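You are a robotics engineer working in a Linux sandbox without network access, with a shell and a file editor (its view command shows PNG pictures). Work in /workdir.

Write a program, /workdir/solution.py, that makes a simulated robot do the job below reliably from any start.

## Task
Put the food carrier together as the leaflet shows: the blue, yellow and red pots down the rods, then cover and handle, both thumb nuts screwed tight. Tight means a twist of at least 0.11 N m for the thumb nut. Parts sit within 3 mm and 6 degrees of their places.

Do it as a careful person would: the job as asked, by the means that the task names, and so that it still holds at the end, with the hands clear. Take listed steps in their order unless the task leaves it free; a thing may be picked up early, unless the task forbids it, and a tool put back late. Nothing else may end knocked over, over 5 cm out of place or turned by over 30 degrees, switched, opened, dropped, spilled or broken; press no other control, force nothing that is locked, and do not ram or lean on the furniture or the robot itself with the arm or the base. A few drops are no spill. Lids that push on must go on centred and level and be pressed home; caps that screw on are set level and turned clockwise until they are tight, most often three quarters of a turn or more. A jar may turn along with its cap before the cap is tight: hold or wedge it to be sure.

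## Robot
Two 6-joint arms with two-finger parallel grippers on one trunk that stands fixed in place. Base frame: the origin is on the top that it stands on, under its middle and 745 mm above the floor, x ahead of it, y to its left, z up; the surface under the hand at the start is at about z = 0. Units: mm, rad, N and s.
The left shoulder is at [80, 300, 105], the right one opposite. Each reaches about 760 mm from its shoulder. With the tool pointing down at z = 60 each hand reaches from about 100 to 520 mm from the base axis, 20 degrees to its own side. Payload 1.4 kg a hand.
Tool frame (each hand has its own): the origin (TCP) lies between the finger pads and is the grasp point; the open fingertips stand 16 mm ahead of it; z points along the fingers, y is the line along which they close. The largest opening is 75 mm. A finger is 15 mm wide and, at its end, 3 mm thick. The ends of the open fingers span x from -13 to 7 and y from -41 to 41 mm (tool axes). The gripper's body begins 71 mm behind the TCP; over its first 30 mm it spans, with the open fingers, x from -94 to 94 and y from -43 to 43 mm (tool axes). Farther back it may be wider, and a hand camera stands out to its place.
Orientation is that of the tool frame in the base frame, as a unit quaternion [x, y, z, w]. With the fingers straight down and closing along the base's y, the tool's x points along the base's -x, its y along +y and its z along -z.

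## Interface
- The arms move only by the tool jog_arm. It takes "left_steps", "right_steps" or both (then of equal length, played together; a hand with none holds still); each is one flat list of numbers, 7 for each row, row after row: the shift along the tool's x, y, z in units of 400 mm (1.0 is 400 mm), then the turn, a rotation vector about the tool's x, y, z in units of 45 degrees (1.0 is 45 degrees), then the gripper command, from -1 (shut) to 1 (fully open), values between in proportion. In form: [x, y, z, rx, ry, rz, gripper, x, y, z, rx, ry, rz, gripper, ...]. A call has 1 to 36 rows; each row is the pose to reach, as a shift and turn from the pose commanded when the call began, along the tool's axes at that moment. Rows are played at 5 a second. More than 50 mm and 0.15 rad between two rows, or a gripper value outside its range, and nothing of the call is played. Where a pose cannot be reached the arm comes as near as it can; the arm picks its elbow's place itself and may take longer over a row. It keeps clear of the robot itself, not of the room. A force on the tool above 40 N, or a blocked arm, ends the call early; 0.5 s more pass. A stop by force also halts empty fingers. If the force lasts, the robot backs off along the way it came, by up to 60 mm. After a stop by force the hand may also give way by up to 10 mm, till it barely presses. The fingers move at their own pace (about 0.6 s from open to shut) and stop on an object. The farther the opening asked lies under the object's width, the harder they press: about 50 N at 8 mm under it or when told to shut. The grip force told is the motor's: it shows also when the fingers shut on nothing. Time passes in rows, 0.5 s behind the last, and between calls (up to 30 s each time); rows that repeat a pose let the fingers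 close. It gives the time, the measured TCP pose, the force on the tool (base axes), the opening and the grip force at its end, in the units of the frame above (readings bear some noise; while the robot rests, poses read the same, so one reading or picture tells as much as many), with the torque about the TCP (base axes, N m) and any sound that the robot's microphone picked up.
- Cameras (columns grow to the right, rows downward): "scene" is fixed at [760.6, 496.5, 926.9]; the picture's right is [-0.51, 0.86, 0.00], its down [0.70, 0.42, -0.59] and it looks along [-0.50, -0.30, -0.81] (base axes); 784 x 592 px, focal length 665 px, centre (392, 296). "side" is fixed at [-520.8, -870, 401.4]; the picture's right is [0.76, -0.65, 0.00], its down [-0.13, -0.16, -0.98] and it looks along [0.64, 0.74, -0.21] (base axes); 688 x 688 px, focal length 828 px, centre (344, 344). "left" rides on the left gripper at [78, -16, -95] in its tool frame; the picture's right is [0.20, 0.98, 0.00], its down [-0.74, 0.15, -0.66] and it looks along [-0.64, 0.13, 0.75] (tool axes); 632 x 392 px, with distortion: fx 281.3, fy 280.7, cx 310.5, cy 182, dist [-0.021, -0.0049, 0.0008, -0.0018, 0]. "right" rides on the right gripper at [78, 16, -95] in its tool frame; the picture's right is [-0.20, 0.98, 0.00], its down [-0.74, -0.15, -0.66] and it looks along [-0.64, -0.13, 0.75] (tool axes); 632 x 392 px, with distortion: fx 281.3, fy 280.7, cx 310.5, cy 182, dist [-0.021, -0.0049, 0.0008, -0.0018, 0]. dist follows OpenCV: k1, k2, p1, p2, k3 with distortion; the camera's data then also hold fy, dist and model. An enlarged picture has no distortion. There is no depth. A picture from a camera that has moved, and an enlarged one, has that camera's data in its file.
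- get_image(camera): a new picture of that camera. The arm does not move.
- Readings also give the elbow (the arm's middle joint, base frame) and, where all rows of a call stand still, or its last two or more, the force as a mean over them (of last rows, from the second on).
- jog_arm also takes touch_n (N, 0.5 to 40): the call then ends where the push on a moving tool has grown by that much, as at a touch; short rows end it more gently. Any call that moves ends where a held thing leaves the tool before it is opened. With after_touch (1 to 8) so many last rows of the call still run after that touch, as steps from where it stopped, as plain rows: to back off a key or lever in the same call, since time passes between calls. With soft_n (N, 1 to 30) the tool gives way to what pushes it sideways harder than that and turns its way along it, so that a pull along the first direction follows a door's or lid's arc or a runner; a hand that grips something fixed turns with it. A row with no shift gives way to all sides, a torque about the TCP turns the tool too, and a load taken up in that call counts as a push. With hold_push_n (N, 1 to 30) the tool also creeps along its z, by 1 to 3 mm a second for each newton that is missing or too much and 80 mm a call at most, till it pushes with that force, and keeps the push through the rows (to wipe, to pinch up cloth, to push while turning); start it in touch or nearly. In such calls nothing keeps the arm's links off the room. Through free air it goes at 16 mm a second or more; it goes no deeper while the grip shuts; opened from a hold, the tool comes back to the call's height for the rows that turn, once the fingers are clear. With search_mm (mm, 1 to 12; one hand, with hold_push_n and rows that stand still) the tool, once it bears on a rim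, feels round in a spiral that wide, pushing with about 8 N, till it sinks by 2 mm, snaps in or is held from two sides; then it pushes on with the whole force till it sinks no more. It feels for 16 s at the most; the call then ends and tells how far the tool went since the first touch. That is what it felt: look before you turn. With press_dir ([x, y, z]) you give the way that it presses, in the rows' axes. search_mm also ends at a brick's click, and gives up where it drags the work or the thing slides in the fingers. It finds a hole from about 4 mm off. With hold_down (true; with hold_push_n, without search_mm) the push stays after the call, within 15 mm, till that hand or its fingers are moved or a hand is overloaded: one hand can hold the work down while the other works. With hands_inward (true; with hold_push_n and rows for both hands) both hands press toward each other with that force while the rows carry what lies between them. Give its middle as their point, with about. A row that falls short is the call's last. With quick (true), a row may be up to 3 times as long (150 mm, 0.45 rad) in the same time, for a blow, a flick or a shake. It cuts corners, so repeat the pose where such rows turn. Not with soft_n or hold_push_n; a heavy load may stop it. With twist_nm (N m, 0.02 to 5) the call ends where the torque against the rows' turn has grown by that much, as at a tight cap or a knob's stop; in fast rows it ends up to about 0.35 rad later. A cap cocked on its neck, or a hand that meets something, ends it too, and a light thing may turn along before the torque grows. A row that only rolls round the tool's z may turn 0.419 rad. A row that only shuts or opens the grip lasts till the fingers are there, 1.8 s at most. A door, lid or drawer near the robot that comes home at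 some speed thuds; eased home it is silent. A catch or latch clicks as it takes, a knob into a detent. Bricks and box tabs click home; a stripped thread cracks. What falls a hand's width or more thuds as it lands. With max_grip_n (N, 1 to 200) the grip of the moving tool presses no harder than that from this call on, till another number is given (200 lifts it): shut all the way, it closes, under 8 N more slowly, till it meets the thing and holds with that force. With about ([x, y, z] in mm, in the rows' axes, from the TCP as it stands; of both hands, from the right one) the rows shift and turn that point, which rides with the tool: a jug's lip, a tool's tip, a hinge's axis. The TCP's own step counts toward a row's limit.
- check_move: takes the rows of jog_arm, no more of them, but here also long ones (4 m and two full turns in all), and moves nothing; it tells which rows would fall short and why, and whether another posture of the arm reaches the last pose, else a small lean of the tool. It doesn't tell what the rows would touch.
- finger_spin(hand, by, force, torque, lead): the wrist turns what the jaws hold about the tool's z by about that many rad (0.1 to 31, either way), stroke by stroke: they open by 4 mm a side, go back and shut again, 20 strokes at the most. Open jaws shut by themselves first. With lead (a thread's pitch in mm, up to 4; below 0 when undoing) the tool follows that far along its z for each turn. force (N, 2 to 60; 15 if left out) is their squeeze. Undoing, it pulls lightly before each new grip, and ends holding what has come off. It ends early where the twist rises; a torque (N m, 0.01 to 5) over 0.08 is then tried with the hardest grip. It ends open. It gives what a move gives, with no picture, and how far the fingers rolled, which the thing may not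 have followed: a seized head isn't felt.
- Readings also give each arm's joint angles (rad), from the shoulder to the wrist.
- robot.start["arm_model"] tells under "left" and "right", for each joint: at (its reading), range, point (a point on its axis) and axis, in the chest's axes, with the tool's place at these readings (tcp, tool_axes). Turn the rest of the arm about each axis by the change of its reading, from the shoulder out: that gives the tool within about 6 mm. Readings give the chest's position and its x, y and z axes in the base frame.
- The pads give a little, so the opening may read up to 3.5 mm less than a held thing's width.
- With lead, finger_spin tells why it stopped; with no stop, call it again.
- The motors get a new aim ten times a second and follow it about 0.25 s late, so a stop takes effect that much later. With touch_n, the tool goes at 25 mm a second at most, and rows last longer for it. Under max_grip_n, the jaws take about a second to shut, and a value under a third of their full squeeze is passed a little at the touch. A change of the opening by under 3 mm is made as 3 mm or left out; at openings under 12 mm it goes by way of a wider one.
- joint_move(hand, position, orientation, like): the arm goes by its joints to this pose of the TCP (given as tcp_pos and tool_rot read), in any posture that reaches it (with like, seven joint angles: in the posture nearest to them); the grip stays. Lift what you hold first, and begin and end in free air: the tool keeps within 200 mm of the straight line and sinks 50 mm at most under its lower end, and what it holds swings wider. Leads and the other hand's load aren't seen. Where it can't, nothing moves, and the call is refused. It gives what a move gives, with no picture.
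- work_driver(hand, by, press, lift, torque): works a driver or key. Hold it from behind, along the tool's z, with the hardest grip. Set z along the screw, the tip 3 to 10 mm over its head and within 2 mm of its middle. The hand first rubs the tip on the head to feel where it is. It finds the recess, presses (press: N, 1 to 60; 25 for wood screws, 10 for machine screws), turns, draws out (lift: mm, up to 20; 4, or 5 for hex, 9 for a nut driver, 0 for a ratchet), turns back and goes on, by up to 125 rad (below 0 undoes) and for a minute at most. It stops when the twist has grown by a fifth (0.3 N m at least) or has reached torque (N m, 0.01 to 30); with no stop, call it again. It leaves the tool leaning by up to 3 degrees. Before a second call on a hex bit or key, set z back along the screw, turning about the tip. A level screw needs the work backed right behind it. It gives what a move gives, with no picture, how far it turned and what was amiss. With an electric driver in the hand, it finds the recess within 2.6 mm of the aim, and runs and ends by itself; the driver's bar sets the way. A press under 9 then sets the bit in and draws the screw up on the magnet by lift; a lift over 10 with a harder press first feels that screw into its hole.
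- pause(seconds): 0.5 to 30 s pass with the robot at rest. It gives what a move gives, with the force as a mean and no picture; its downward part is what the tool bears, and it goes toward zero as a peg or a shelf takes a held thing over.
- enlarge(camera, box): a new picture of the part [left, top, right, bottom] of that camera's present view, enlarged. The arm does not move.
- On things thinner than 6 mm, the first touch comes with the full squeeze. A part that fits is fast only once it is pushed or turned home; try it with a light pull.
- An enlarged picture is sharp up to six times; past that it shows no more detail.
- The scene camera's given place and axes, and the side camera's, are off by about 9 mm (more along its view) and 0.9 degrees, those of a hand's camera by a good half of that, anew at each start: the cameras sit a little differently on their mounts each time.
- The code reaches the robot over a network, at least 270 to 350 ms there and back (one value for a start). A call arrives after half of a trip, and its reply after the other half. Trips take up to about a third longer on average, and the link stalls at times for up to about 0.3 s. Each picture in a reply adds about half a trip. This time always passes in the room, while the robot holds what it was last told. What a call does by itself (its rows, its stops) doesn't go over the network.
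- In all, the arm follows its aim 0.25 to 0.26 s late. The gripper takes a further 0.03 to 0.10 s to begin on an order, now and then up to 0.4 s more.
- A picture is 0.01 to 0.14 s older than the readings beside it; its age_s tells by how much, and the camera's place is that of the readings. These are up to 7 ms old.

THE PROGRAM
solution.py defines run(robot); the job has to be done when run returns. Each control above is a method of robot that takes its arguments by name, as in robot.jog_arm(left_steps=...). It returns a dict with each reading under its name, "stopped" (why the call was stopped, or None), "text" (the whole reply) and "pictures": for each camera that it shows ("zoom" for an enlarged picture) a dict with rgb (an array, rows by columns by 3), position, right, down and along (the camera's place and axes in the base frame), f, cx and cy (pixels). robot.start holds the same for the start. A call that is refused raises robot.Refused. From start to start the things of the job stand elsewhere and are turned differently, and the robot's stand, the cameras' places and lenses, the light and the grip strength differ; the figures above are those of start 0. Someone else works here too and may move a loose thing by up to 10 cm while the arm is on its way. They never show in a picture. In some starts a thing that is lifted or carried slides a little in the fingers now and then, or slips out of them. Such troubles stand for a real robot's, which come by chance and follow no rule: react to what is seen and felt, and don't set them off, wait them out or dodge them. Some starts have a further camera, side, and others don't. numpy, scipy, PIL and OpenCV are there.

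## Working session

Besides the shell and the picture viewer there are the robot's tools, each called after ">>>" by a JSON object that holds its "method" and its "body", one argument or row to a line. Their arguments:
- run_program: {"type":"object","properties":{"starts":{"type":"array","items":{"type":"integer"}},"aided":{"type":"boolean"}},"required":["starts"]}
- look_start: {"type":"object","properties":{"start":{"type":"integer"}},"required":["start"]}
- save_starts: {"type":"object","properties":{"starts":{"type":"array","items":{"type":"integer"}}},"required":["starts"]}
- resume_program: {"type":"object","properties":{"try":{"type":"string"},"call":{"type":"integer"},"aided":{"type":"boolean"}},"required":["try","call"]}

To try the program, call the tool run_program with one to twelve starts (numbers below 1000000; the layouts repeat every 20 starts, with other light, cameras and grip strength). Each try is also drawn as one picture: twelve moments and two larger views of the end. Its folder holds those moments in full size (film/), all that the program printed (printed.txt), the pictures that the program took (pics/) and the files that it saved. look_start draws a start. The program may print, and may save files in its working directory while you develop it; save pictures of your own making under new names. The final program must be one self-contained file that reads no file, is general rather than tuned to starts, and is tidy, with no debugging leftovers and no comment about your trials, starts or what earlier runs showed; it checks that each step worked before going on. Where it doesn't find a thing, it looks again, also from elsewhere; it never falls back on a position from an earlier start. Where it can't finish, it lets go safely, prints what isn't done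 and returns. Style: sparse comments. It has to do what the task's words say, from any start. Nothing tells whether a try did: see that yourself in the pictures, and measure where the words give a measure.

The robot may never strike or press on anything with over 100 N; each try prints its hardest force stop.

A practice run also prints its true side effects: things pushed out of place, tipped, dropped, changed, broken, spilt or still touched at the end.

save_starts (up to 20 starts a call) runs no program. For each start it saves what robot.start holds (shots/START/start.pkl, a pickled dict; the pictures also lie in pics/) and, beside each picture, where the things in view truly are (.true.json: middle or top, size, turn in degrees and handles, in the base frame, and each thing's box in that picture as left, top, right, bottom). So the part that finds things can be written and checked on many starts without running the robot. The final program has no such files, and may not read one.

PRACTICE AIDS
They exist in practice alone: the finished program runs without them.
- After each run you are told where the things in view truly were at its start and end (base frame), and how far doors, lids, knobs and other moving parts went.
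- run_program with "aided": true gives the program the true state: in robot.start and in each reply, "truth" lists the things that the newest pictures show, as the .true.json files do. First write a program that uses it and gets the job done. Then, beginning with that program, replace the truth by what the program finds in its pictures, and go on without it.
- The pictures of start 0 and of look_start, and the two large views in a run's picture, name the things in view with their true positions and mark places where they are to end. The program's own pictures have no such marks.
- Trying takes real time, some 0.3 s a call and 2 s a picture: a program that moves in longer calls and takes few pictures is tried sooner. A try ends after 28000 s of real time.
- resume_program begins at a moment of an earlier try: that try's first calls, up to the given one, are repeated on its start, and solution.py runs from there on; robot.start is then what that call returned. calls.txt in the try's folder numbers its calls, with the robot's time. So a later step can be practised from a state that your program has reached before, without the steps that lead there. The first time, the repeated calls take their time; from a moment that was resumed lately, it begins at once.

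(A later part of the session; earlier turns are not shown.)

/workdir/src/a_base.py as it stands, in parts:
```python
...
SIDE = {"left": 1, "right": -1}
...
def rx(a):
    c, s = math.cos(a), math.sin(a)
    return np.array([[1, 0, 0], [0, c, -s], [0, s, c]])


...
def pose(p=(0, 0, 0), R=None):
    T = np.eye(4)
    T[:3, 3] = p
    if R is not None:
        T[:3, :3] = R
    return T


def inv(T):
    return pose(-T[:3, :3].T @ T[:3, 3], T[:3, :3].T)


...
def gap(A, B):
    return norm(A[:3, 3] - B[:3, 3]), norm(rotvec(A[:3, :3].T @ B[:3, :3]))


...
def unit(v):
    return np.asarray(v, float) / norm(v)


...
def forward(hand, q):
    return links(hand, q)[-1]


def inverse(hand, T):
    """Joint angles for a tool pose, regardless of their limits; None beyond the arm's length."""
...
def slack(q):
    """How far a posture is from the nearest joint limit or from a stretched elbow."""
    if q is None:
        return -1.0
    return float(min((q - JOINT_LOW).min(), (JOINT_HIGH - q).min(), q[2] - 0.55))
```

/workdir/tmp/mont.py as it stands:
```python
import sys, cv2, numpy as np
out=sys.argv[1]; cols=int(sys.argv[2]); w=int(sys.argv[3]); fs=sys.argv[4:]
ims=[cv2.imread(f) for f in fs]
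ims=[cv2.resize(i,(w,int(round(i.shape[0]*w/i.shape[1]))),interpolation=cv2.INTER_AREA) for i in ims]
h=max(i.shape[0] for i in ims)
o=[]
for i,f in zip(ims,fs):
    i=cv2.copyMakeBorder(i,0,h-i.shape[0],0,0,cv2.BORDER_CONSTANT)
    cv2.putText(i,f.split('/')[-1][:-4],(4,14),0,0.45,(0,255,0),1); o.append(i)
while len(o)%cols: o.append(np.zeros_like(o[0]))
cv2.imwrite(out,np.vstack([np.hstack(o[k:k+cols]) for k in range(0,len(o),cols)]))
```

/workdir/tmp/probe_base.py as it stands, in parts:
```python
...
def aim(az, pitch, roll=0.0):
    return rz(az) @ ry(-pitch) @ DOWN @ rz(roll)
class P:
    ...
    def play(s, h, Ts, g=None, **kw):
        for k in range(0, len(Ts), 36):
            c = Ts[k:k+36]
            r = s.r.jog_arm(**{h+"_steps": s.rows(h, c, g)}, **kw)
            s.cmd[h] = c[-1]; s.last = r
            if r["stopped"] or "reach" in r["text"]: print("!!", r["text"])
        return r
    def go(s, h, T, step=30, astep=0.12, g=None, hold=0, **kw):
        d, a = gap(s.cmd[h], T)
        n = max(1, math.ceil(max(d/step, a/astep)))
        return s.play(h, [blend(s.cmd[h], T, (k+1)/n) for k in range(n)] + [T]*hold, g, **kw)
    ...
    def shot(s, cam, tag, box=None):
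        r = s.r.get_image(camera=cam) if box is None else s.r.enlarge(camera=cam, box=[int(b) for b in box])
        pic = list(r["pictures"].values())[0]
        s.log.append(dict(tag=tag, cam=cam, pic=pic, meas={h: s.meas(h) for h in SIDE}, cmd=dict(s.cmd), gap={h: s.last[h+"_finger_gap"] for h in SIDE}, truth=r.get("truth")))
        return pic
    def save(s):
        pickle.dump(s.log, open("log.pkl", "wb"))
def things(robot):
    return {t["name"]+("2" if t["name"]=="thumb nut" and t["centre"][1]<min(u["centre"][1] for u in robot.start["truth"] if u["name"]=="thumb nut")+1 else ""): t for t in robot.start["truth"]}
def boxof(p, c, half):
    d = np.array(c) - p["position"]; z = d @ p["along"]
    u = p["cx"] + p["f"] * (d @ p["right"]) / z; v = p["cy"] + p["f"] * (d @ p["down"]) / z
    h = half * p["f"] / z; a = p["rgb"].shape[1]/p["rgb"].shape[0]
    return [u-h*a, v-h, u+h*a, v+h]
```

>>> {"method": "run_program", "body": {
  "starts": [1],
  "aided": true
}}

```text
start 1: the program ran to its end; ended at 121 s after 112 calls; force stops 0; side effects: none; picture: runs/003_start1/film.png
truly, at the start (base frame, mm): carrier frame middle [389.0, 165.0, 76.0], turned -72.0 degrees; blue enamel pot middle [320.0, -83.0, 27.0], turned 0.0 degrees; yellow enamel pot middle [305.0, 605.0, 27.0], turned 2.0 degrees; red enamel pot middle [310.0, 455.0, 27.0], turned 2.0 degrees; enamel cover middle [320.0, -233.0, 20.0], turned 0.0 degrees; carrying handle middle [443.0, 535.0, 32.0], turned -88.0 degrees; thumb nut middle [452.0, -98.0, 13.0], turned -90.0 degrees; thumb nut middle [452.0, -178.0, 13.0], turned -90.0 degrees; cover tray middle [355.0, -158.0, 6.0], turned -90.0 degrees; food carrier leaflet middle [609.0, 262.0, 133.0], turned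 -91.0 degrees; pot tray middle [343.0, 532.0, 6.0], turned -88.0 degrees; pane tray middle [200.0, -153.0, -149.0], turned -90.0 degrees
truly, at the end (base frame, mm): carrier frame middle [385.0, 164.0, 76.0], turned -67.0 degrees; blue enamel pot middle [320.0, -83.0, 27.0], turned 0.0 degrees; yellow enamel pot middle [305.0, 605.0, 27.0], turned 2.0 degrees; red enamel pot middle [310.0, 455.0, 27.0], turned 2.0 degrees; enamel cover middle [320.0, -233.0, 20.0], turned 0.0 degrees; carrying handle middle [443.0, 535.0, 32.0], turned -88.0 degrees; thumb nut middle [452.0, -98.0, 13.0], turned -90.0 degrees; thumb nut middle [452.0, -178.0, 13.0], turned -90.0 degrees; cover tray middle [355.0, -158.0, 6.0], turned -90.0 degrees; food carrier leaflet middle [609.0, 262.0, 133.0], turned -91.0 degrees; pot tray middle [343.0, 532.0, 6.0], turned -88.0 degrees; pane tray middle [200.0, -153.0, -149.0], turned -90.0 degrees
, 2.2]
2 -1 94.4 [328.  250.1 195.4] [-2.   0.1  0.4] [0.09 0.66 0.02] [-0.04  0.22 -0.4   0.84  0.   -0.07] [1.8, 0.5, 3.0]
2 -1 95.5 [328.6 249.7 194.3] [-1.4 -0.3  0.3] [0.09 0.66 0.02] [-0.1   0.36 -0.49  0.8  -0.02 -0.13] [1.9, 0.2, 1.2]
2 -1 96.5 [328.1 250.  192.6] [-1.9  0.  -0.4] [-0.    0.79 -0.  ] [ 0.02  0.3  -0.3   0.77  0.14 -0.03] [1.9, -0.1, 1.8]
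2 -1 97.5 [328.7 249.7 192.4] [-1.3 -0.3  0.4] [0.09 0.66 0.02] [-0.1   0.38 -0.54  0.82 -0.01 -0.12] [2.3, -0.3, 1.5]
2 1 98.6 [328.6 249.7 192.4] [-1.4 -0.3 -0.6] [0.09 0.66 0.02] [-0.1   0.3  -0.23  0.59 -0.02 -0.13] [0.9, -0.3, 0.0]
2 1 99.6 [328.7 249.8 192.4] [-1.3 -0.2 -1.6] [0.07 0.66 0.13] [-0.07  0.26  0.04  0.36 -0.02 -0.21] [0.0, 0.0, 0.0]
2 1 100.6 [328.7 249.8 192.5] [-1.3 -0.2 -2.5] [0.07 0.66 0.13] [-0.07  0.21  0.3   0.15 -0.02 -0.21] [-0.5, 0.1, -1.7]
2 1 101.7 [328.6 249.6 192.6] [-1.4 -0.4 -3.4] [0.09 0.66 0.02] [-0.12  0.14  0.57 -0.05 -0.02 -0.15] [-1.8, -0.4, -2.7]
2 1 102.8 [328.7 249.7 192.7] [-1.3 -0.3 -4.3] [0.09 0.66 0.02] [-0.1   0.1   0.82 -0.26 -0.01 -0.12] [-0.7, 0.3, -0.3]
2 1 103.8 [329.8 249.5 194. ] [-0.2 -0.5 -4. ] [0.05 0.42 0.01] [-0.1   0.13  0.76 -0.47 -0.02 -0.11] [-1.5, 0.1, -2.1]
2 1 104.9 [330.5 249.4 196. ] [ 0.5 -0.6 -3. ] [0.   0.08 0.02] [-0.1   0.02  0.68 -0.62 -0.03 -0.12] [-0.8, 0.0, -3.1]
2 1 105.9 [331.3 249.5 197.9] [ 1.3 -0.5 -2.1] [-0.05 -0.14  0.14] [-0.05  0.02  0.51 -0.68 -0.04 -0.18] [-1.2, 0.4, -1.7]
away [-0.   0.1 -0.8] [ 0.33 -0.67  0.21] [-0.22 -0.72  1.08 -1.01 -0.53 -0.27]
back [ 0.8  0.2 -0.3] [-0.04  0.78 -0.48] [ 0.21  0.86 -0.82  0.75  0.4   0.6 ] [3.1, 0.6, 2.6]
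away [-6.9 -0.1 -1.7] [-0.35  0.82 -0.65] [ 0.04 -0.85  1.17  0.44  0.72  0.48]
back [ 4.6 -3.6 -0.1] [-0.56 -0.65 -0.05] [-0.31  0.39 -0.19 -0.96  0.32 -0.39] [2.7, -1.0, 2.6]
away [-1.3 -0.9 -1.1] [-0.3   0.82 -0.3 ] [ 0.07  0.44 -0.22  0.54  0.55  0.2 ]
back [-1.3 -1.2 -2.2] [-0.42 -0.44 -0.04] [-0.09 -0.84  1.35 -1.03  0.3  -0.16] [-3.4, -0.3, -2.8]
away [ 0.2  1.9 -0.7] [ 0.2  -0.76  0.19] [ 0.19 -0.78  1.11 -1.07 -0.27  0.09]
back [4.  0.  0.7] [-0.34 -0.59 -0.61] [ 0.34  0.3  -0.32 -0.58  0.55  0.82] [3.3, 0.4, 2.4]
away [-2.1  0.5  0.4] [0.2  0.76 0.15] [-0.02  0.29 -0.46  0.95 -0.15 -0.13]
back [-0.4  0.1  1.2] [-0.39 -0.81 -0.5 ] [ 0.2  -0.81  0.58 -0.61  0.47  0.57] [-1.9, 0.4, -2.9]
away [ 2.   1.2 -1. ] [-0.69 -0.54 -0.56] [ 0.72 -0.42  0.83 -1.03  0.99  1.  ]
back [-1.3 -2.  -1.7] [-0.41  0.97 -0.19] [-0.09  0.52 -0.19  0.55  0.58 -0.1 ] [2.5, -1.9, 2.5]
```

```bash
cd /workdir; cat runs/003_start1/printed.txt | head -100 | cut -c1-170
```

```text
time_s: 1.6
left_tcp_pos: [330.7, 252.6, 198.1]
left_tool_rot: [0.142, 0.976, -0.021, 0.165]
left_wrist_force: [4.2, 0.3, 2.5]
left_torque: [0.05, 0.03, 0.04]
left_finger_gap: 74.9
left_grasp_force: 0.0
left_joint angles: [0.171, -0.091, 0.0, 1.614, 1.286, 1.538, -0.112]
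left_elbow: [56.0, 301.0, 368.0]
right_tcp_pos: [395.9, -294.3, 122.8]
right_tool_rot: [0.002, 1.0, 0.006, -0.014]
right_wrist_force: [-0.1, -0.8, -0.6]
right_torque: [0.04, 0.0, -0.01]
right_finger_gap: 74.9
right_grasp_force: 0.2
right_joint angles: [0.009, 0.452, 0.0, 1.283, 1.435, 1.559, 0.012]
right_elbow: [195.0, -298.9, 342.0]
left joints allow a turn about the tool's z of: [2.094, -2.269]
chest position: [-0.0, 0.0, 105.1]
chest axes: [[1.0, 0.0, 0.0], [0.0, 1.0, 0.0], [0.0, 0.0, 1.0]]
err (array([ 0.7,  2.6, -1.9]), array([0.57, 0.72, 0.69])) [ 0.27  0.68 -0.29  0.41 -0.55 -0.26]
pause (array([ 0.6,  2.6, -2.1]), array([0.57, 0.72, 0.69])) [ 0.26  0.65 -0.21  0.37 -0.55 -0.26] [2.1, -0.4, 2.3]
pause (array([ 0.5,  2.5, -2.1]), array([0.57, 0.72, 0.69])) [ 0.24  0.63 -0.2   0.37 -0.56 -0.28] [2.7, -0.4, 2.3]
pause (array([ 0.4,  2.5, -2.2]), array([0.57, 0.72, 0.69])) [ 0.23  0.6  -0.15  0.35 -0.56 -0.29] [2.3, 0.9, 1.8]
0 1 8.0 [330.4 252.3 197.8] [-0.6  2.3 -2.2] [0.57 0.72 0.69] [ 0.15  0.4   0.03  0.36 -0.59 -0.37] [1.3, -0.2, 0.2]
0 1 9.1 [330.5 252.3 197.8] [-1.5  2.3 -2.2] [0.59 0.72 0.58] [ 0.11  0.22  0.2   0.39 -0.59 -0.29] [1.0, 0.5, 0.4]
0 1 10.1 [330.6 252.3 197.8] [-2.4  2.3 -2.2] [0.59 0.72 0.58] [ 0.07  0.03  0.36  0.41 -0.6  -0.32] [-0.5, 1.1, -1.3]
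0 1 11.2 [330.6 252.3 197.9] [-3.4  2.3 -2.1] [0.59 0.72 0.58] [ 0.04 -0.17  0.52  0.45 -0.61 -0.36] [-2.6, 0.6, -1.4]
0 1 12.2 [330.8 252.8 197.9] [-4.2  2.8 -2.1] [0.51 0.85 0.45] [ 0.18 -0.25  0.58  0.59 -0.43 -0.13] [-2.2, -0.3, -2.4]
0 1 13.3 [330.9 252.8 198. ] [-5.1  2.8 -2. ] [0.51 0.85 0.45] [ 0.15 -0.44  0.72  0.63 -0.44 -0.16] [-1.5, 0.3, -1.1]
0 1 14.3 [332.  252.4 198.8] [-5.   2.4 -1.2] [0.59 0.72 0.58] [-0.   -0.46  0.57  0.68 -0.63 -0.4 ] [-2.3, -0.3, -1.5]
0 1 15.3 [332.1 252.4 198.8] [-5.9  2.4 -1.2] [0.5  0.72 0.43] [ 0.03 -0.66  0.76  0.68 -0.48 -0.25] [-1.9, 0.0, -1.4]
0 -1 16.3 [332.1 252.3 198.9] [-4.9  2.3 -1.1] [0.48 0.6  0.44] [ 0.05 -0.55  0.65  0.57 -0.48 -0.24] [-1.7, 0.3, -2.4]
0 -1 17.3 [332.2 252.2 198.9] [-3.8  2.2 -1.1] [0.59 0.59 0.46] [-0.01 -0.31  0.43  0.55 -0.61 -0.28] [-2.0, -0.6, -2.6]
0 -1 18.3 [332.1 252.2 199. ] [-2.9  2.2 -1. ] [0.59 0.59 0.46] [ 0.03 -0.12  0.23  0.56 -0.6  -0.24] [-1.2, 0.8, -0.4]
0 -1 19.3 [332.1 252.5 199. ] [-1.9  2.5 -1. ] [0.57 0.59 0.57] [ 0.13  0.08  0.05  0.54 -0.58 -0.25] [0.1, -1.1, 0.8]
0 -1 20.3 [332.1 252.5 199. ] [-0.9  2.5 -1. ] [0.57 0.59 0.57] [ 0.17  0.29 -0.13  0.52 -0.57 -0.22] [1.8, 1.0, 1.6]
0 -1 21.3 [332.  252.4 199. ] [ 0.   2.4 -1. ] [0.59 0.59 0.46] [ 0.18  0.48 -0.31  0.5  -0.55 -0.1 ] [2.0, -0.2, 1.4]
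0 -1 22.3 [332.  252.4 199. ] [ 1.   2.4 -1. ] [0.59 0.59 0.46] [ 0.22  0.69 -0.5   0.48 -0.53 -0.06] [1.7, 0.0, 1.1]
0 -1 23.4 [331.5 252.2 198.9] [ 1.5  2.2 -1.1] [0.59 0.59 0.46] [ 0.19  0.8  -0.56  0.44 -0.54 -0.09] [2.3, -0.5, 1.4]
0 -1 24.4 [330.  252.5 198.6] [ 1.   2.5 -1.4] [0.59 0.59 0.46] [ 0.24  0.66 -0.37  0.39 -0.52 -0.04] [3.0, -0.5, 1.5]
0 -1 25.5 [328.7 251.7 198.5] [ 0.7  1.7 -1.5] [0.61 0.58 0.34] [ 0.05  0.62 -0.31  0.36 -0.57 -0.11] [2.2, 0.1, 2.9]
0 -1 26.5 [328.7 251.7 198.5] [ 1.7  1.7 -1.5] [0.52 0.6  0.21] [ 0.16  0.83 -0.49  0.34 -0.4   0.08] [1.6, -0.6, 2.0]
0 -1 27.5 [327.  252.2 198.2] [ 1.   2.2 -1.8] [0.5  0.6  0.32] [ 0.25  0.64 -0.25  0.29 -0.39  0.06] [1.0, 0.2, 2.3]
0 -1 28.6 [326.7 251.6 198.3] [ 1.7  1.6 -1.7] [0.43 0.61 0.08] [ 0.21  0.82 -0.42  0.29 -0.25  0.22] [3.1, -0.4, 3.2]
0 -1 29.6 [325.4 252.  198.4] [ 1.4  2.  -1.6] [0.43 0.61 0.08] [ 0.28  0.75 -0.38  0.32 -0.22  0.3 ] [2.8, -0.8, 2.2]
0 -1 30.6 [324.2 252.  198.2] [ 1.2  2.  -1.8] [0.41 0.5  0.08] [ 0.28  0.59 -0.18  0.16 -0.23  0.29] [3.3, -0.8, 2.6]
0 -1 31.6 [323.2 252.1 198.2] [ 1.2  2.1 -1.8] [0.52 0.48 0.1 ] [ 0.22  0.59 -0.17  0.16 -0.36  0.26] [2.4, 0.0, 1.0]
0 1 32.6 [323.2 252.1 198.2] [ 0.2  2.1 -1.8] [0.52 0.48 0.1 ] [ 0.18  0.38  0.01  0.19 -0.37  0.22] [1.1, -0.4, 0.6]
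0 1 33.7 [323.2 252.1 198.2] [-0.8  2.1 -1.8] [0.52 0.48 0.1 ] [ 0.14  0.17  0.18  0.22 -0.39  0.18] [1.7, 0.1, 0.7]
0 1 34.6 [323.3 252.  198.1] [-1.7  2.  -1.9] [0.41 0.5  0.08] [ 0.16 -0.02  0.38  0.22 -0.27  0.18] [0.0, 0.1, -0.1]
0 1 35.7 [323.3 252.1 198.2] [-2.7  2.1 -1.8] [0.41 0.5  0.08] [ 0.14 -0.23  0.53  0.27 -0.28  0.16] [-0.8, 0.2, -2.2]
0 1 36.8 [323.7 252.2 198.5] [-3.3  2.2 -1.5] [0.5  0.37 0.11] [ 0.06 -0.44  0.66  0.24 -0.42  0.1 ] [-2.7, 0.9, -1.8]
0 1 37.8 [324.3 252.3 198.2] [-3.7  2.3 -1.8] [0.52 0.6  0.21] [ 0.08 -0.34  0.61  0.41 -0.43  0.01] [-2.5, 0.3, -2.2]
0 1 38.8 [325.1 252.3 198.9] [-3.9  2.3 -1.1] [0.48 0.37 0.22] [ 0.07 -0.54  0.66  0.33 -0.44 -0.01] [-2.9, -0.1, -2.4]
0 1 39.9 [325.9 252.3 198.5] [-4.1  2.3 -1.5] [0.5  0.49 0.22] [ 0.06 -0.51  0.71  0.36 -0.44 -0.01] [-2.2, -0.5, -1.8]
1 1 40.9 [326.2 252.7 199. ] [-3.8  1.7 -1. ] [0.5  0.49 0.22] [-0.06 -0.39  0.49  0.46 -0.48 -0.12] [-0.9, -0.7, -2.8]
1 1 41.9 [326.4 252.7 198.8] [-3.6  0.7 -1.2] [0.46 0.38 0.33] [-0.26 -0.44  0.6   0.27 -0.57 -0.43] [-2.6, 0.1, -1.8]
1 1 43.0 [326.4 254.  198.8] [-3.6  1.  -1.2] [0.46 0.38 0.33] [-0.2  -0.45  0.61  0.28 -0.55 -0.36] [-2.0, -1.3, -1.9]
1 1 44.0 [326.8 255.3 199. ] [-3.2  1.3 -1. ] [0.46 0.38 0.33] [-0.11 -0.36  0.48  0.32 -0.52 -0.28] [-1.0, -1.0, -0.3]
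1 1 45.0 [327.  256.6 198.9] [-3.   1.6 -1.1] [0.46 0.38 0.33] [-0.04 -0.34  0.48  0.29 -0.5  -0.21] [-0.9, -1.2, -1.2]
1 1 46.1 [327.2 257.9 198.9] [-2.8  1.9 -1.1] [0.46 0.38 0.33] [ 0.04 -0.31  0.46  0.29 -0.48 -0.14] [-0.9, -0.8, -1.3]
1 1 47.1 [327.3 257.9 199. ] [-2.7  0.9 -1. ] [0.46 0.38 0.33] [-0.18 -0.25  0.38  0.29 -0.55 -0.34] [-0.8, 0.5, -1.5]
1 1 48.2 [327.6 258.9 199.1] [-2.4  0.9 -0.9] [0.43 0.27 0.44] [-0.16 -0.29  0.41  0.18 -0.56 -0.44] [-2.1, 0.4, -0.7]
1 -1 49.3 [327.6 258.5 198.9] [-2.4  1.5 -1.1] [0.45 0.27 0.33] [-0.04 -0.32  0.48  0.15 -0.5  -0.21] [0.4, -0.4, 1.5]
1 -1 50.3 [327.6 258.6 199. ] [-2.4  2.6 -1. ] [0.45 0.27 0.33] [ 0.2  -0.34  0.48  0.19 -0.42  0.01] [-1.2, 0.1, -1.1]
1 -1 51.3 [327.6 258.  199. ] [-2.4  3.  -1. ] [0.47 0.26 0.22] [ 0.28 -0.35  0.49  0.2  -0.37  0.2 ] [-0.8, 0.2, -1.3]
1 -1 52.3 [327.5 257.6 199.2] [-2.5  3.6 -0.8] [0.48 0.24 0.09] [ 0.41 -0.39  0.48  0.25 -0.31  0.44] [-1.5, 1.0, -2.1]
1 -1 53.3 [327.3 256.2 199.1] [-2.7  3.2 -0.9] [ 0.41  0.25 -0.15] [ 0.37 -0.43  0.53  0.24 -0.17  0.61] [0.5, 0.9, 0.3]
1 -1 54.3 [327.1 254.8 199.3] [-2.9  2.8 -0.7] [ 0.43  0.25 -0.26] [ 0.27 -0.44  0.5   0.29 -0.18  0.63] [-1.3, 0.9, -1.7]
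1 -1 55.5 [326.8 253.3 199.1] [-3.2  2.3 -0.9] [ 0.34  0.26 -0.39] [ 0.21 -0.5   0.6   0.25 -0.07  0.67] [-1.1, 0.5, 0.0]
1 -1 56.5 [326.6 252.2 199.3] [-3.4  2.2 -0.7] [ 0.34  0.26 -0.39] [ 0.18 -0.53  0.57  0.3  -0.08  0.64] [-0.2, 0.6, -1.4]
1 -1 57.5 [326.8 251.5 198.8] [-3.2  2.5 -1.2] [ 0.37  0.48 -0.4 ] [ 0.26 -0.32  0.47  0.42 -0.05  0.71] [-1.5, 1.5, -1.9]
1 -1 58.5 [326.6 250.2 198.7] [-3.4  2.2 -1.3] [ 0.26  0.5  -0.42] [ 0.26 -0.36  0.53  0.39  0.07  0.69] [-1.9, 1.6, -0.1]
1 -1 59.5 [326.2 248.5 198.9] [-3.8  1.5 -1.1] [ 0.15  0.52 -0.44] [ 0.16 -0.41  0.53  0.44  0.15  0.58] [-1.8, 2.4, -0.5]
1 -1 60.6 [326.2 248.5 199. ] [-3.8  2.5 -1. ] [ 0.15  0.52 -0.44] [ 0.38 -0.44  0.53  0.47  0.23  0.79] [-1.1, 0.5, -1.8]
1 -1 61.6 [326.1 246.8 199.1] [-3.9  1.8 -0.9] [ 0.04  0.54 -0.46] [ 0.29 -0.43  0.51  0.48  0.31  0.69] [-1.3, 1.0, -1.9]
1 -1 62.6 [326.2 245.5 199. ] [-3.8  1.5 -1. ] [-0.07  0.55 -0.48] [ 0.31 -0.41  0.51  0.45  0.43  0.68] [-1.0, 1.7, -2.5]
1 -1 63.6 [325.7 244.5 199.2] [-4.3  1.5 -0.8] [-0.09  0.44 -0.47] [ 0.28 -0.61  0.66  0.39  0.42  0.65] [-2.1, 0.5, -1.2]
1 -1 64.6 [325.5 243.3 199.2] [-4.5  1.3 -0.8] [-0.18  0.45 -0.61] [ 0.29 -0.65  0.69  0.39  0.56  0.76] [-1.3, 1.1, -2.3]
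1 1 65.6 [325.6 243.5 199.2] [-4.4  0.5 -0.8] [-0.2   0.46 -0.49] [ 0.13 -0.59  0.65  0.37  0.48  0.49] [-2.7, -0.1, -1.0]
1 1 66.7 [325.7 244.4 199.3] [-4.3  0.4 -0.7] [-0.22  0.46 -0.38] [ 0.13 -0.57  0.6   0.39  0.46  0.38] [-1.8, -0.1, -2.1]
1 1 67.7 [325.8 244.7 199.3] [-4.2 -0.3 -0.7] [-0.11  0.44 -0.36] [-0.1  -0.51  0.55  0.38  0.27  0.19] [-0.5, -0.1, -0.5]
1 1 68.8 [325.9 244.8 199.3] [-4.1 -1.2 -0.7] [-0.11  0.44 -0.36] [-0.29 -0.46  0.5   0.37  0.21  0.01] [-1.4, 0.5, -1.9]
1 1 69.8 [326.5 245.8 199.5] [-3.5 -1.2 -0.5] [-0.15  0.45 -0.14] [-0.25 -0.33  0.34  0.39  0.18 -0.18] [-1.8, -1.5, -0.6]
1 1 70.8 [326.5 246.9 199.4] [-3.5 -1.1 -0.6] [-0.17  0.45 -0.03] [-0.22 -0.34  0.38  0.36  0.17 -0.26] [-1.8, -0.7, -0.5]
1 1 71.8 [326.8 248.  199.4] [-3.2 -1.  -0.6] [-0.07  0.46  0.12] [-0.25 -0.26  0.31  0.38  0.02 -0.4 ] [-1.2, -0.4, 0.1]
1 1 72.8 [326.8 249.6 199.6] [-3.2 -0.4 -0.4] [-0.09  0.46  0.23] [-0.11 -0.27  0.27  0.43  0.05 -0.38] [-1.3, -0.1, -0.2]
2 1 73.8 [326.9 250.  199.6] [-3.1  0.  -1.4] [-0.09  0.46  0.23] [-0.02 -0.33  0.56  0.2   0.08 -0.29] [-0.8, -0.7, -1.4]
2 1 74.8 [326.9 249.8 199.7] [-3.1 -0.2 -2.3] [0.02 0.31 0.13] [-0.15 -0.5   0.94 -0.14 -0.06 -0.27] [-0.5, -0.1, -1.8]
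2 1 75.8 [328.5 249.7 201.5] [-1.5 -0.3 -1.5] [-0.03 -0.02  0.13] [-0.11 -0.43  0.75 -0.35 -0.06 -0.24] [-2.6, -0.2, -2.2]
2 1 76.9 [328.7 249.6 202.4] [-1.3 -0.4 -1.6] [-0.07 -0.13  0.25] [-0.12 -0.5   0.85 -0.51 -0.08 -0.37] [-1.9, -0.1, -2.5]
2 1 78.0 [328.8 249.9 202.4] [-1.2 -0.1 -2.6] [-0.07 -0.13  0.25] [-0.05 -0.56  1.14 -0.74 -0.06 -0.3 ] [-2.2, -0.2, -3.2]
2 1 79.0 [329.9 249.5 204.9] [-0.1 -0.5 -1.1] [-0.2  -0.36  0.11] [-0.03 -0.45  0.73 -0.68  0.08 -0.18] [-0.9, 0.7, -2.5]
2 1 80.0 [330.4 249.3 206.6] [ 0.4 -0.7 -0.4] [-0.23 -0.59  0.11] [-0.06 -0.5   0.65 -0.78  0.06 -0.21] [-2.6, -0.8, -2.3]
2 1 81.1 [330.  249.4 206.9] [ 0.  -0.6 -1.1] [-0.1  -0.49  0.13] [-0.13 -0.53  0.82 -0.81 -0.07 -0.25] [-1.8, 0.0, -2.6]
2 -1 82.1 [330.1 249.5 206.9] [ 0.1 -0.5 -0.1] [-0.1  -0.49  0.13] [-0.1  -0.44  0.51 -0.57 -0.07 -0.22] [-1.3, -0.5, -0.8]
2 -1 83.1 [330.1 249.5 206.9] [ 0.1 -0.5  0.9] [-0.12 -0.49  0.24] [-0.1  -0.37  0.21 -0.35 -0.08 -0.33] [-0.2, -0.3, -0.3]
2 -1 84.1 [330.  249.  206.9] [ 0.  -1.   1.9] [-0.1  -0.49  0.13] [-0.22 -0.3  -0.09 -0.12 -0.1  -0.33] [-0.6, -0.3, 0.0]
2 -1 85.2 [330.1 249.5 206.8] [ 0.1 -0.5  2.8] [-0.1  -0.49  0.13] [-0.1  -0.24 -0.37  0.1  -0.07 -0.22] [0.1, -0.5, 1.5]
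```

```bash
cd /workdir; cat >> tmp/probe_base.py <<'E'
def mount(h):
    s = SIDE[h]
    along = unit([-0.64, 0.13*s, 0.75]); right = unit([0.2*s, 0.98, 0]); right = unit(right - along*(right@along))
    return pose([78, -16*s, -95], np.c_[right, np.cross(along, right), along])
def lookpose(h, target, az, el, dist, up_px=0.25):
    d = np.array([math.cos(az)*math.cos(el), math.sin(az)*math.cos(el), -math.sin(el)])
    right = np.array([-math.sin(az), math.cos(az), 0])
    C = pose(np.array(target) - d*dist, np.c_[right, np.cross(d, right), d] @ rx(-up_px))
    return C @ inv(mount(h))
def jgo(b, h, T, step=0.08):
    q0 = inverse(h, b.cmd[h]); q1 = inverse(h, T)
    n = max(1, math.ceil(max(np.abs(q1-q0).max()/step, gap(b.cmd[h], T)[1]/0.1, gap(b.cmd[h], T)[0]/35)))
    return b.play(h, [forward(h, q0+(q1-q0)*(k+1)/n) for k in range(n)])
E
cat > tmp/p2.py <<'E'
def run(robot):
    b = P(robot); th = things(robot)
    home = {h: pose([250, 300*SIDE[h], 260], aim(0, math.radians(30))) for h in SIDE}
    for h in SIDE:
        b.go(h, pose([330, 300*SIDE[h], 160], aim(0, math.radians(8)))); jgo(b, h, home[h])
    b.shot("scene", "scene")
    sc = robot.start["pictures"]["scene"]
    for n, t in th.items():
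        if t["centre"][2] > 0 and "tray" not in n and "leaf" not in n:
            b.shot("scene", "z "+n, boxof(sc, t["centre"], max(60, max(t["size"])*0.62)))
    plan = [("left", "carrier frame", [(0, 75, 290), (0, 55, 290), (0, 25, 290), (0.4, 40, 290)]),
            ("left", "red enamel pot", [(0, 80, 240), (0, 55, 220), (0.5, 55, 220)]),
            ("left", "carrying handle", [(0, 70, 220), (0, 45, 240)]),
            ("right", "enamel cover", [(0, 80, 220), (0, 50, 220)]),
            ("right", "thumb nut", [(0, 70, 190), (0, 45, 210)]),
            ("right", "carrier frame", [(0, 45, 290), (0, 20, 290), (0.3, 8, 290)]),
            ("right", "blue enamel pot", [(0, 80, 230), (0, 50, 230)])]
    for h, n, views in plan:
        c = np.array(th[n]["centre"])
        az0 = math.atan2(c[1]-300*SIDE[h], c[0]-60)
        for daz, el, dist in views:
            T = lookpose(h, c, az0+daz, math.radians(el), dist)
            q = inverse(h, T)
            print(n, daz, el, dist, np.round(T[:3,3]), slack(q), None if q is None else np.round(q,2))
            if slack(q) < 0.02 or T[2,3] < 80: continue
            jgo(b, h, T)
            pic = b.shot(h, n)
            half = max(45, max(th[n]["size"])*0.6)
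            b.shot(h, "z "+n, np.clip(boxof(pic, c, half), 0, [632,392,632,392]))
        jgo(b, h, home[h])
    b.save()
E
cat src/a_base.py tmp/probe_base.py tmp/p2.py > solution.py
cat > tmp/dry.py <<'E'
exec(open('solution.py').read())
for h,c,views in [("left",(389,165,76),[(0, 75, 290), (0, 55, 290), (0, 25, 290), (0.4, 40, 290)]),("left",(310,455,27),[(0, 80, 240), (0, 55, 220), (0.5, 55, 220)]),("left",(443,535,32),[(0, 70, 220), (0, 45, 240)]),("right",(389,165,76),[(0, 45, 290), (0, 20, 290), (0.3, 8, 290)])]:
    az0 = math.atan2(c[1]-300*SIDE[h], c[0]-60)
    for daz,el,d in views:
        T=lookpose(h,c,az0+daz,math.radians(el),d); q=inverse(h,T); print(h,c,el,np.round(T[:3,3]),np.round(T[:3,2],2),slack(q),np.round(q,2))
E
python3 tmp/dry.py
```

```text
Traceback (most recent call last):
  File "/workdir/tmp/dry.py", line 5, in <module>
    T=lookpose(h,c,az0+daz,math.radians(el),d); q=inverse(h,T); print(h,c,el,np.round(T[:3,3]),np.round(T[:3,2],2),slack(q),np.round(q,2))
                                                                                                                            ~~~~~~~~^^^^^
TypeError: unsupported operand type(s) for *: 'NoneType' and 'float'
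```

```bash
cd /workdir; cat > tmp/dry.py <<'E'
exec(open('solution.py').read())
for h,c,views in [("left",(389,165,76),[(0, 55, 290), (0, 45, 290), (0, 25, 290), (0.4, 40, 290)]),("left",(310,455,27),[(0, 65, 220), (0, 50, 220), (0.5, 55, 220)]),("left",(443,535,32),[(0, 65, 200), (0, 45, 240)]),("right",(389,165,76),[(0, 35, 290), (0, 20, 290), (0.3, 8, 290)]),("right",(320,-233,20),[(0, 65, 200), (0, 45, 220)]),("right",(452,-98,13),[(0, 60, 190), (0, 45, 210)]),("right",(320,-83,27),[(0, 65, 220), (0, 50, 220)])]:
    az0 = math.atan2(c[1]-300*SIDE[h], c[0]-60)
    for daz,el,d in views:
        T=lookpose(h,c,az0+daz,math.radians(el),d); q=inverse(h,T); print(h,c,el,np.round(T[:3,3]),np.round(T[:3,2],2),slack(q),q if q is None else np.round(q,2))
E
python3 tmp/dry.py
```

```text
left (389, 165, 76) 55 [321. 193. 231.] [ 0.13 -0.05 -0.99] -0.10046914478558144 [-0.42  0.16  1.2   1.64 -0.    0.17]
left (389, 165, 76) 45 [297. 203. 216.] [ 0.29 -0.12 -0.95] 0.1552235618502784 [-0.42 -0.13  1.57  1.38 -0.01  0.17]
left (389, 165, 76) 25 [258. 219. 173.] [ 0.57 -0.23 -0.79] 0.570213759918081 [-0.45 -0.66  2.17  0.96 -0.04  0.15]
left (389, 165, 76) 40 [278. 164. 207.] [ 0.4   0.   -0.92] 0.20520820771949633 [-0.65 -0.16  1.65  1.33 -0.24 -0.42]
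left (310, 455, 27) 65 [296. 447. 129.] [-0.03 -0.02 -1.  ] 0.1543903476701851 [0.53 0.21 1.58 1.38 0.   0.17]
left (310, 455, 27) 50 [274. 433. 121.] [ 0.19  0.12 -0.97] 0.4427465667207897 [ 0.52 -0.13  1.94  1.09 -0.01  0.17]
left (310, 455, 27) 55 [293. 426. 125.] [ 0.07  0.13 -0.99] 0.32753104222257234 [ 0.5   0.02  1.8   1.21 -0.08 -0.35]
left (443, 535, 32) 65 [436. 531. 116.] [-0.03 -0.02 -1.  ] -1.0 None
left (443, 535, 32) 45 [388. 502. 136.] [ 0.27  0.16 -0.95] 0.4381882676009752 [ 0.53  0.31  1.42  1.1  -0.01  0.18]
right (389, 165, 76) 35 [318.  65. 196.] [ 0.27  0.39 -0.88] 0.3523886531677156 [ 0.98  0.45  1.02  1.18  0.01 -0.18]
right (389, 165, 76) 20 [303.  43. 161.] [ 0.4   0.56 -0.73] 0.9731213106221845 [ 0.98  0.06  1.77  0.56  0.02 -0.18]
right (389, 165, 76) 8 [338.   9. 128.] [ 0.26  0.78 -0.57] 0.9492091007215802 [ 0.72 -0.04  2.1   0.18 -0.43 -0.53]
right (320, -233, 20) 65 [ 312. -235.  104.] [-0.03 -0.01 -1.  ] 0.2660214282031068 [ 0.28  0.15  1.75  1.27 -0.   -0.17]
right (320, -233, 20) 45 [ 271. -246.  110.] [ 0.3   0.08 -0.95] 0.5301262986916677 [ 0.29 -0.34  2.16  1.    0.01 -0.16]
right (452, -98, 13) 60 [ 443. -103.   87.] [ 0.05  0.03 -1.  ] 0.08918835054251395 [ 0.49  0.81  0.83  1.45  0.   -0.18]
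right (452, -98, 13) 45 [ 414. -118.   96.] [ 0.28  0.14 -0.95] 0.5809673895232128 [ 0.5   0.35  1.51  0.95  0.01 -0.18]
right (320, -83, 27) 65 [308. -94. 129.] [-0.02 -0.02 -1.  ] 0.09810208159730016 [ 0.72  0.39  1.34  1.44 -0.   -0.18]
right (320, -83, 27) 50 [ 288. -110.  121.] [ 0.18  0.15 -0.97] 0.4501747846979318 [ 0.72  0.04  1.78  1.08  0.01 -0.17]
```

```bash
cd /workdir; python3 - <<'E'
s=open('tmp/p2.py').read()
a=s.index('    plan ='); b=s.index('    for h, n, views')
s=s[:a]+'''    plan = [("left", "carrier frame", [(0, 48, 300), (0, 25, 330), (0.4, 40, 300)]),
            ("left", "red enamel pot", [(0, 65, 220), (0, 45, 220), (0.5, 55, 220)]),
            ("left", "carrying handle", [(0, 58, 200), (0, 40, 240)]),
            ("right", "enamel cover", [(0, 65, 200), (0, 40, 220)]),
            ("right", "thumb nut", [(0, 58, 190), (0, 42, 210)]),
            ("right", "blue enamel pot", [(0, 65, 220), (0, 45, 230)]),
            ("right", "carrier frame", [(0, 38, 290), (0, 20, 290), (0.3, 8, 290)])]
'''+s[b:]
open('tmp/p2.py','w').write(s)
E
cat src/a_base.py tmp/probe_base.py tmp/p2.py > solution.py
```

```text
(no output)
```

>>> {"method": "run_program", "body": {
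  "starts": [1],
  "aided": true
}}

```text
start 1: the program ran to its end; ended at 90 s after 68 calls; force stops 0; side effects: none; picture: runs/004_start1/film.png
truly, at the start (base frame, mm): carrier frame middle [389.0, 165.0, 76.0], turned -72.0 degrees; blue enamel pot middle [320.0, -83.0, 27.0], turned 0.0 degrees; yellow enamel pot middle [305.0, 605.0, 27.0], turned 2.0 degrees; red enamel pot middle [310.0, 455.0, 27.0], turned 2.0 degrees; enamel cover middle [320.0, -233.0, 20.0], turned 0.0 degrees; carrying handle middle [443.0, 535.0, 32.0], turned -88.0 degrees; thumb nut middle [452.0, -98.0, 13.0], turned -90.0 degrees; thumb nut middle [452.0, -178.0, 13.0], turned -90.0 degrees; cover tray middle [355.0, -158.0, 6.0], turned -90.0 degrees; food carrier leaflet middle [609.0, 262.0, 133.0], turned -91.0 degrees; pot tray middle [343.0, 532.0, 6.0], turned -88.0 degrees; pane tray middle [200.0, -153.0, -149.0], turned -90.0 degrees
truly, at the end (base frame, mm): carrier frame middle [389.0, 165.0, 76.0], turned -72.0 degrees; blue enamel pot middle [320.0, -83.0, 27.0], turned 0.0 degrees; yellow enamel pot middle [305.0, 605.0, 27.0], turned 2.0 degrees; red enamel pot middle [310.0, 455.0, 27.0], turned 2.0 degrees; enamel cover middle [320.0, -233.0, 20.0], turned 0.0 degrees; carrying handle middle [443.0, 535.0, 32.0], turned -88.0 degrees; thumb nut middle [452.0, -98.0, 13.0], turned -90.0 degrees; thumb nut middle [452.0, -178.0, 13.0], turned -90.0 degrees; cover tray middle [355.0, -158.0, 6.0], turned -90.0 degrees; pot tray middle [343.0, 532.0, 6.0], turned -88.0 degrees; food carrier leaflet middle [609.0, 262.0, 133.0], turned -91.0 degrees; pane tray middle [200.0, -153.0, -149.0], turned -90.0 degrees
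truly, parts that move: balcony door left sash slides from 0 (shut) to 600 (open) mm: 0 at the start, 0 to 0 on the way, 0 at the end
carrier frame 0 48 300 [298. 203. 228.] 0.050497595137654505 [-0.42 -0.06  1.45  1.48 -0.01  0.17]
carrier frame 0 25 330 [225. 233. 190.] 0.4164173635657773 [-0.47 -0.77  2.12  1.12 -0.05  0.14]
carrier frame 0.4 40 300 [270. 164. 213.] 0.1706346986025451 [-0.67 -0.17  1.63  1.36 -0.25 -0.44]
red enamel pot 0 65 220 [296. 447. 129.] 0.1543903476701851 [0.53 0.21 1.58 1.38 0.   0.17]
red enamel pot 0 45 220 [267. 429. 117.] 0.5327331715602204 [ 0.52 -0.24  2.06  1.   -0.01  0.17]
red enamel pot 0.5 55 220 [293. 426. 125.] 0.32753104222257234 [ 0.5   0.02  1.8   1.21 -0.08 -0.35]
carrying handle 0 58 200 [428. 526. 114.] 0.019310539059119725 [ 0.53  0.8   0.73  1.52 -0.    0.18]
carrying handle 0 40 240 [381. 497. 130.] 0.5953296471973057 [ 0.53  0.19  1.61  0.94 -0.01  0.18]
enamel cover 0 65 200 [ 312. -235.  104.] 0.2660214282031068 [ 0.28  0.15  1.75  1.27 -0.   -0.17]
enamel cover 0 40 220 [ 264. -248.  106.] 0.6036578372899599 [ 0.3  -0.46  2.26  0.93  0.02 -0.16]
thumb nut 0 58 190 [ 441. -104.   87.] 0.17315197095485657 [ 0.49  0.74  0.94  1.36  0.   -0.18]
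thumb nut 0 42 210 [ 410. -120.   94.] 0.6726635855766998 [ 0.5   0.29  1.62  0.86  0.01 -0.18]
blue enamel pot 0 65 220 [308. -94. 129.] 0.09810208159730016 [ 0.72  0.39  1.34  1.44 -0.   -0.18]
blue enamel pot 0 45 230 [ 276. -120.  124.] 0.5297701850428573 [ 0.73 -0.1   1.91  1.01  0.01 -0.17]
carrier frame 0 38 290 [322.  70. 203.] 0.18414216393434812 [ 0.98  0.58  0.77  1.35  0.01 -0.18]
carrier frame 0 20 290 [303.  43. 161.] 0.9731213106221845 [ 0.98  0.06  1.77  0.56  0.02 -0.18]
carrier frame 0.3 8 290 [338.   9. 128.] 0.9492091007215802 [ 0.72 -0.04  2.1   0.18 -0.43 -0.53]
```

```bash
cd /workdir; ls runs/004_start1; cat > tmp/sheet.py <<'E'
import sys, pickle, cv2, numpy as np
def sheet(ims, labels, cols, w, out):
    ims=[cv2.resize(i,(w,int(round(i.shape[0]*w/i.shape[1]))),interpolation=cv2.INTER_AREA) for i in ims]
    h=max(i.shape[0] for i in ims); o=[]
    for i,f in zip(ims,labels):
        i=cv2.copyMakeBorder(np.ascontiguousarray(i),0,h-i.shape[0],0,0,cv2.BORDER_CONSTANT)
        cv2.putText(i,str(f),(4,14),0,0.45,(0,255,0),1); o.append(i)
    while len(o)%cols: o.append(np.zeros_like(o[0]))
    cv2.imwrite(out,np.vstack([np.hstack(o[k:k+cols]) for k in range(0,len(o),cols)])[:,:,::-1])
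if __name__=='__main__':
    L=pickle.load(open(sys.argv[1],'rb')); idx=[int(i) for i in sys.argv[4:]]
    if not idx:
        for i,l in enumerate(L): print(i,l['tag'],l['cam'],l['pic']['f'])
    else: sheet([L[i]['pic']['rgb'] for i in idx],[f"{i} {L[i]['tag']}" for i in idx],int(sys.argv[2]),int(sys.argv[3]),'tmp/a.png')
E
python3 tmp/sheet.py runs/004_start1/log.pkl | tr '\n' ';'; python3 tmp/sheet.py runs/004_start1/log.pkl 3 632 9 10 12 15 16 18 22 24 26 28 30 32 38 40 42
```

```text
calls.txt
film
film.png
log.pkl
pics
printed.txt
solution.py
0 scene scene 644.7;1 z carrier frame scene 2855.8;2 z blue enamel pot scene 3101.1;3 z yellow enamel pot scene 3179.1;4 z red enamel pot scene 3154.4;5 z enamel cover scene 3120.2;6 z carrying handle scene 2777.3;7 z thumb nut scene 4771.1;8 z thumb nut2 scene 4814.0;9 carrier frame left 281.3;10 z carrier frame left 564.2;11 carrier frame left 281.3;12 z carrier frame left 632.9;13 carrier frame left 281.3;14 z carrier frame left 570.6;15 red enamel pot left 281.3;16 z red enamel pot left 431.7;17 red enamel pot left 281.3;18 z red enamel pot left 421.8;19 red enamel pot left 281.3;20 z red enamel pot left 416.4;21 carrying handle left 281.3;22 z carrying handle left 448.9;23 enamel cover right 281.3;24 z enamel cover right 388.2;25 enamel cover right 281.3;26 z enamel cover right 422.9;27 thumb nut right 281.3;28 z thumb nut right 805.6;29 thumb nut right 281.3;30 z thumb nut right 865.2;31 blue enamel pot right 281.3;32 z blue enamel pot right 430.6;33 blue enamel pot right 281.3;34 z blue enamel pot right 441.9;35 carrier frame right 281.3;36 z carrier frame right 567.8;37 carrier frame right 281.3;38 z carrier frame right 553.2;39 carrier frame right 281.3;40 z carrier frame right 556.1;Traceback (most recent call last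):
  File "/workdir/tmp/sheet.py", line 14, in <module>
    else: sheet([L[i]['pic']['rgb'] for i in idx],[f"{i} {L[i]['tag']}" for i in idx],int(sys.argv[2]),int(sys.argv[3]),'tmp/a.png')
                 ~^^^
IndexError: list index out of range
```

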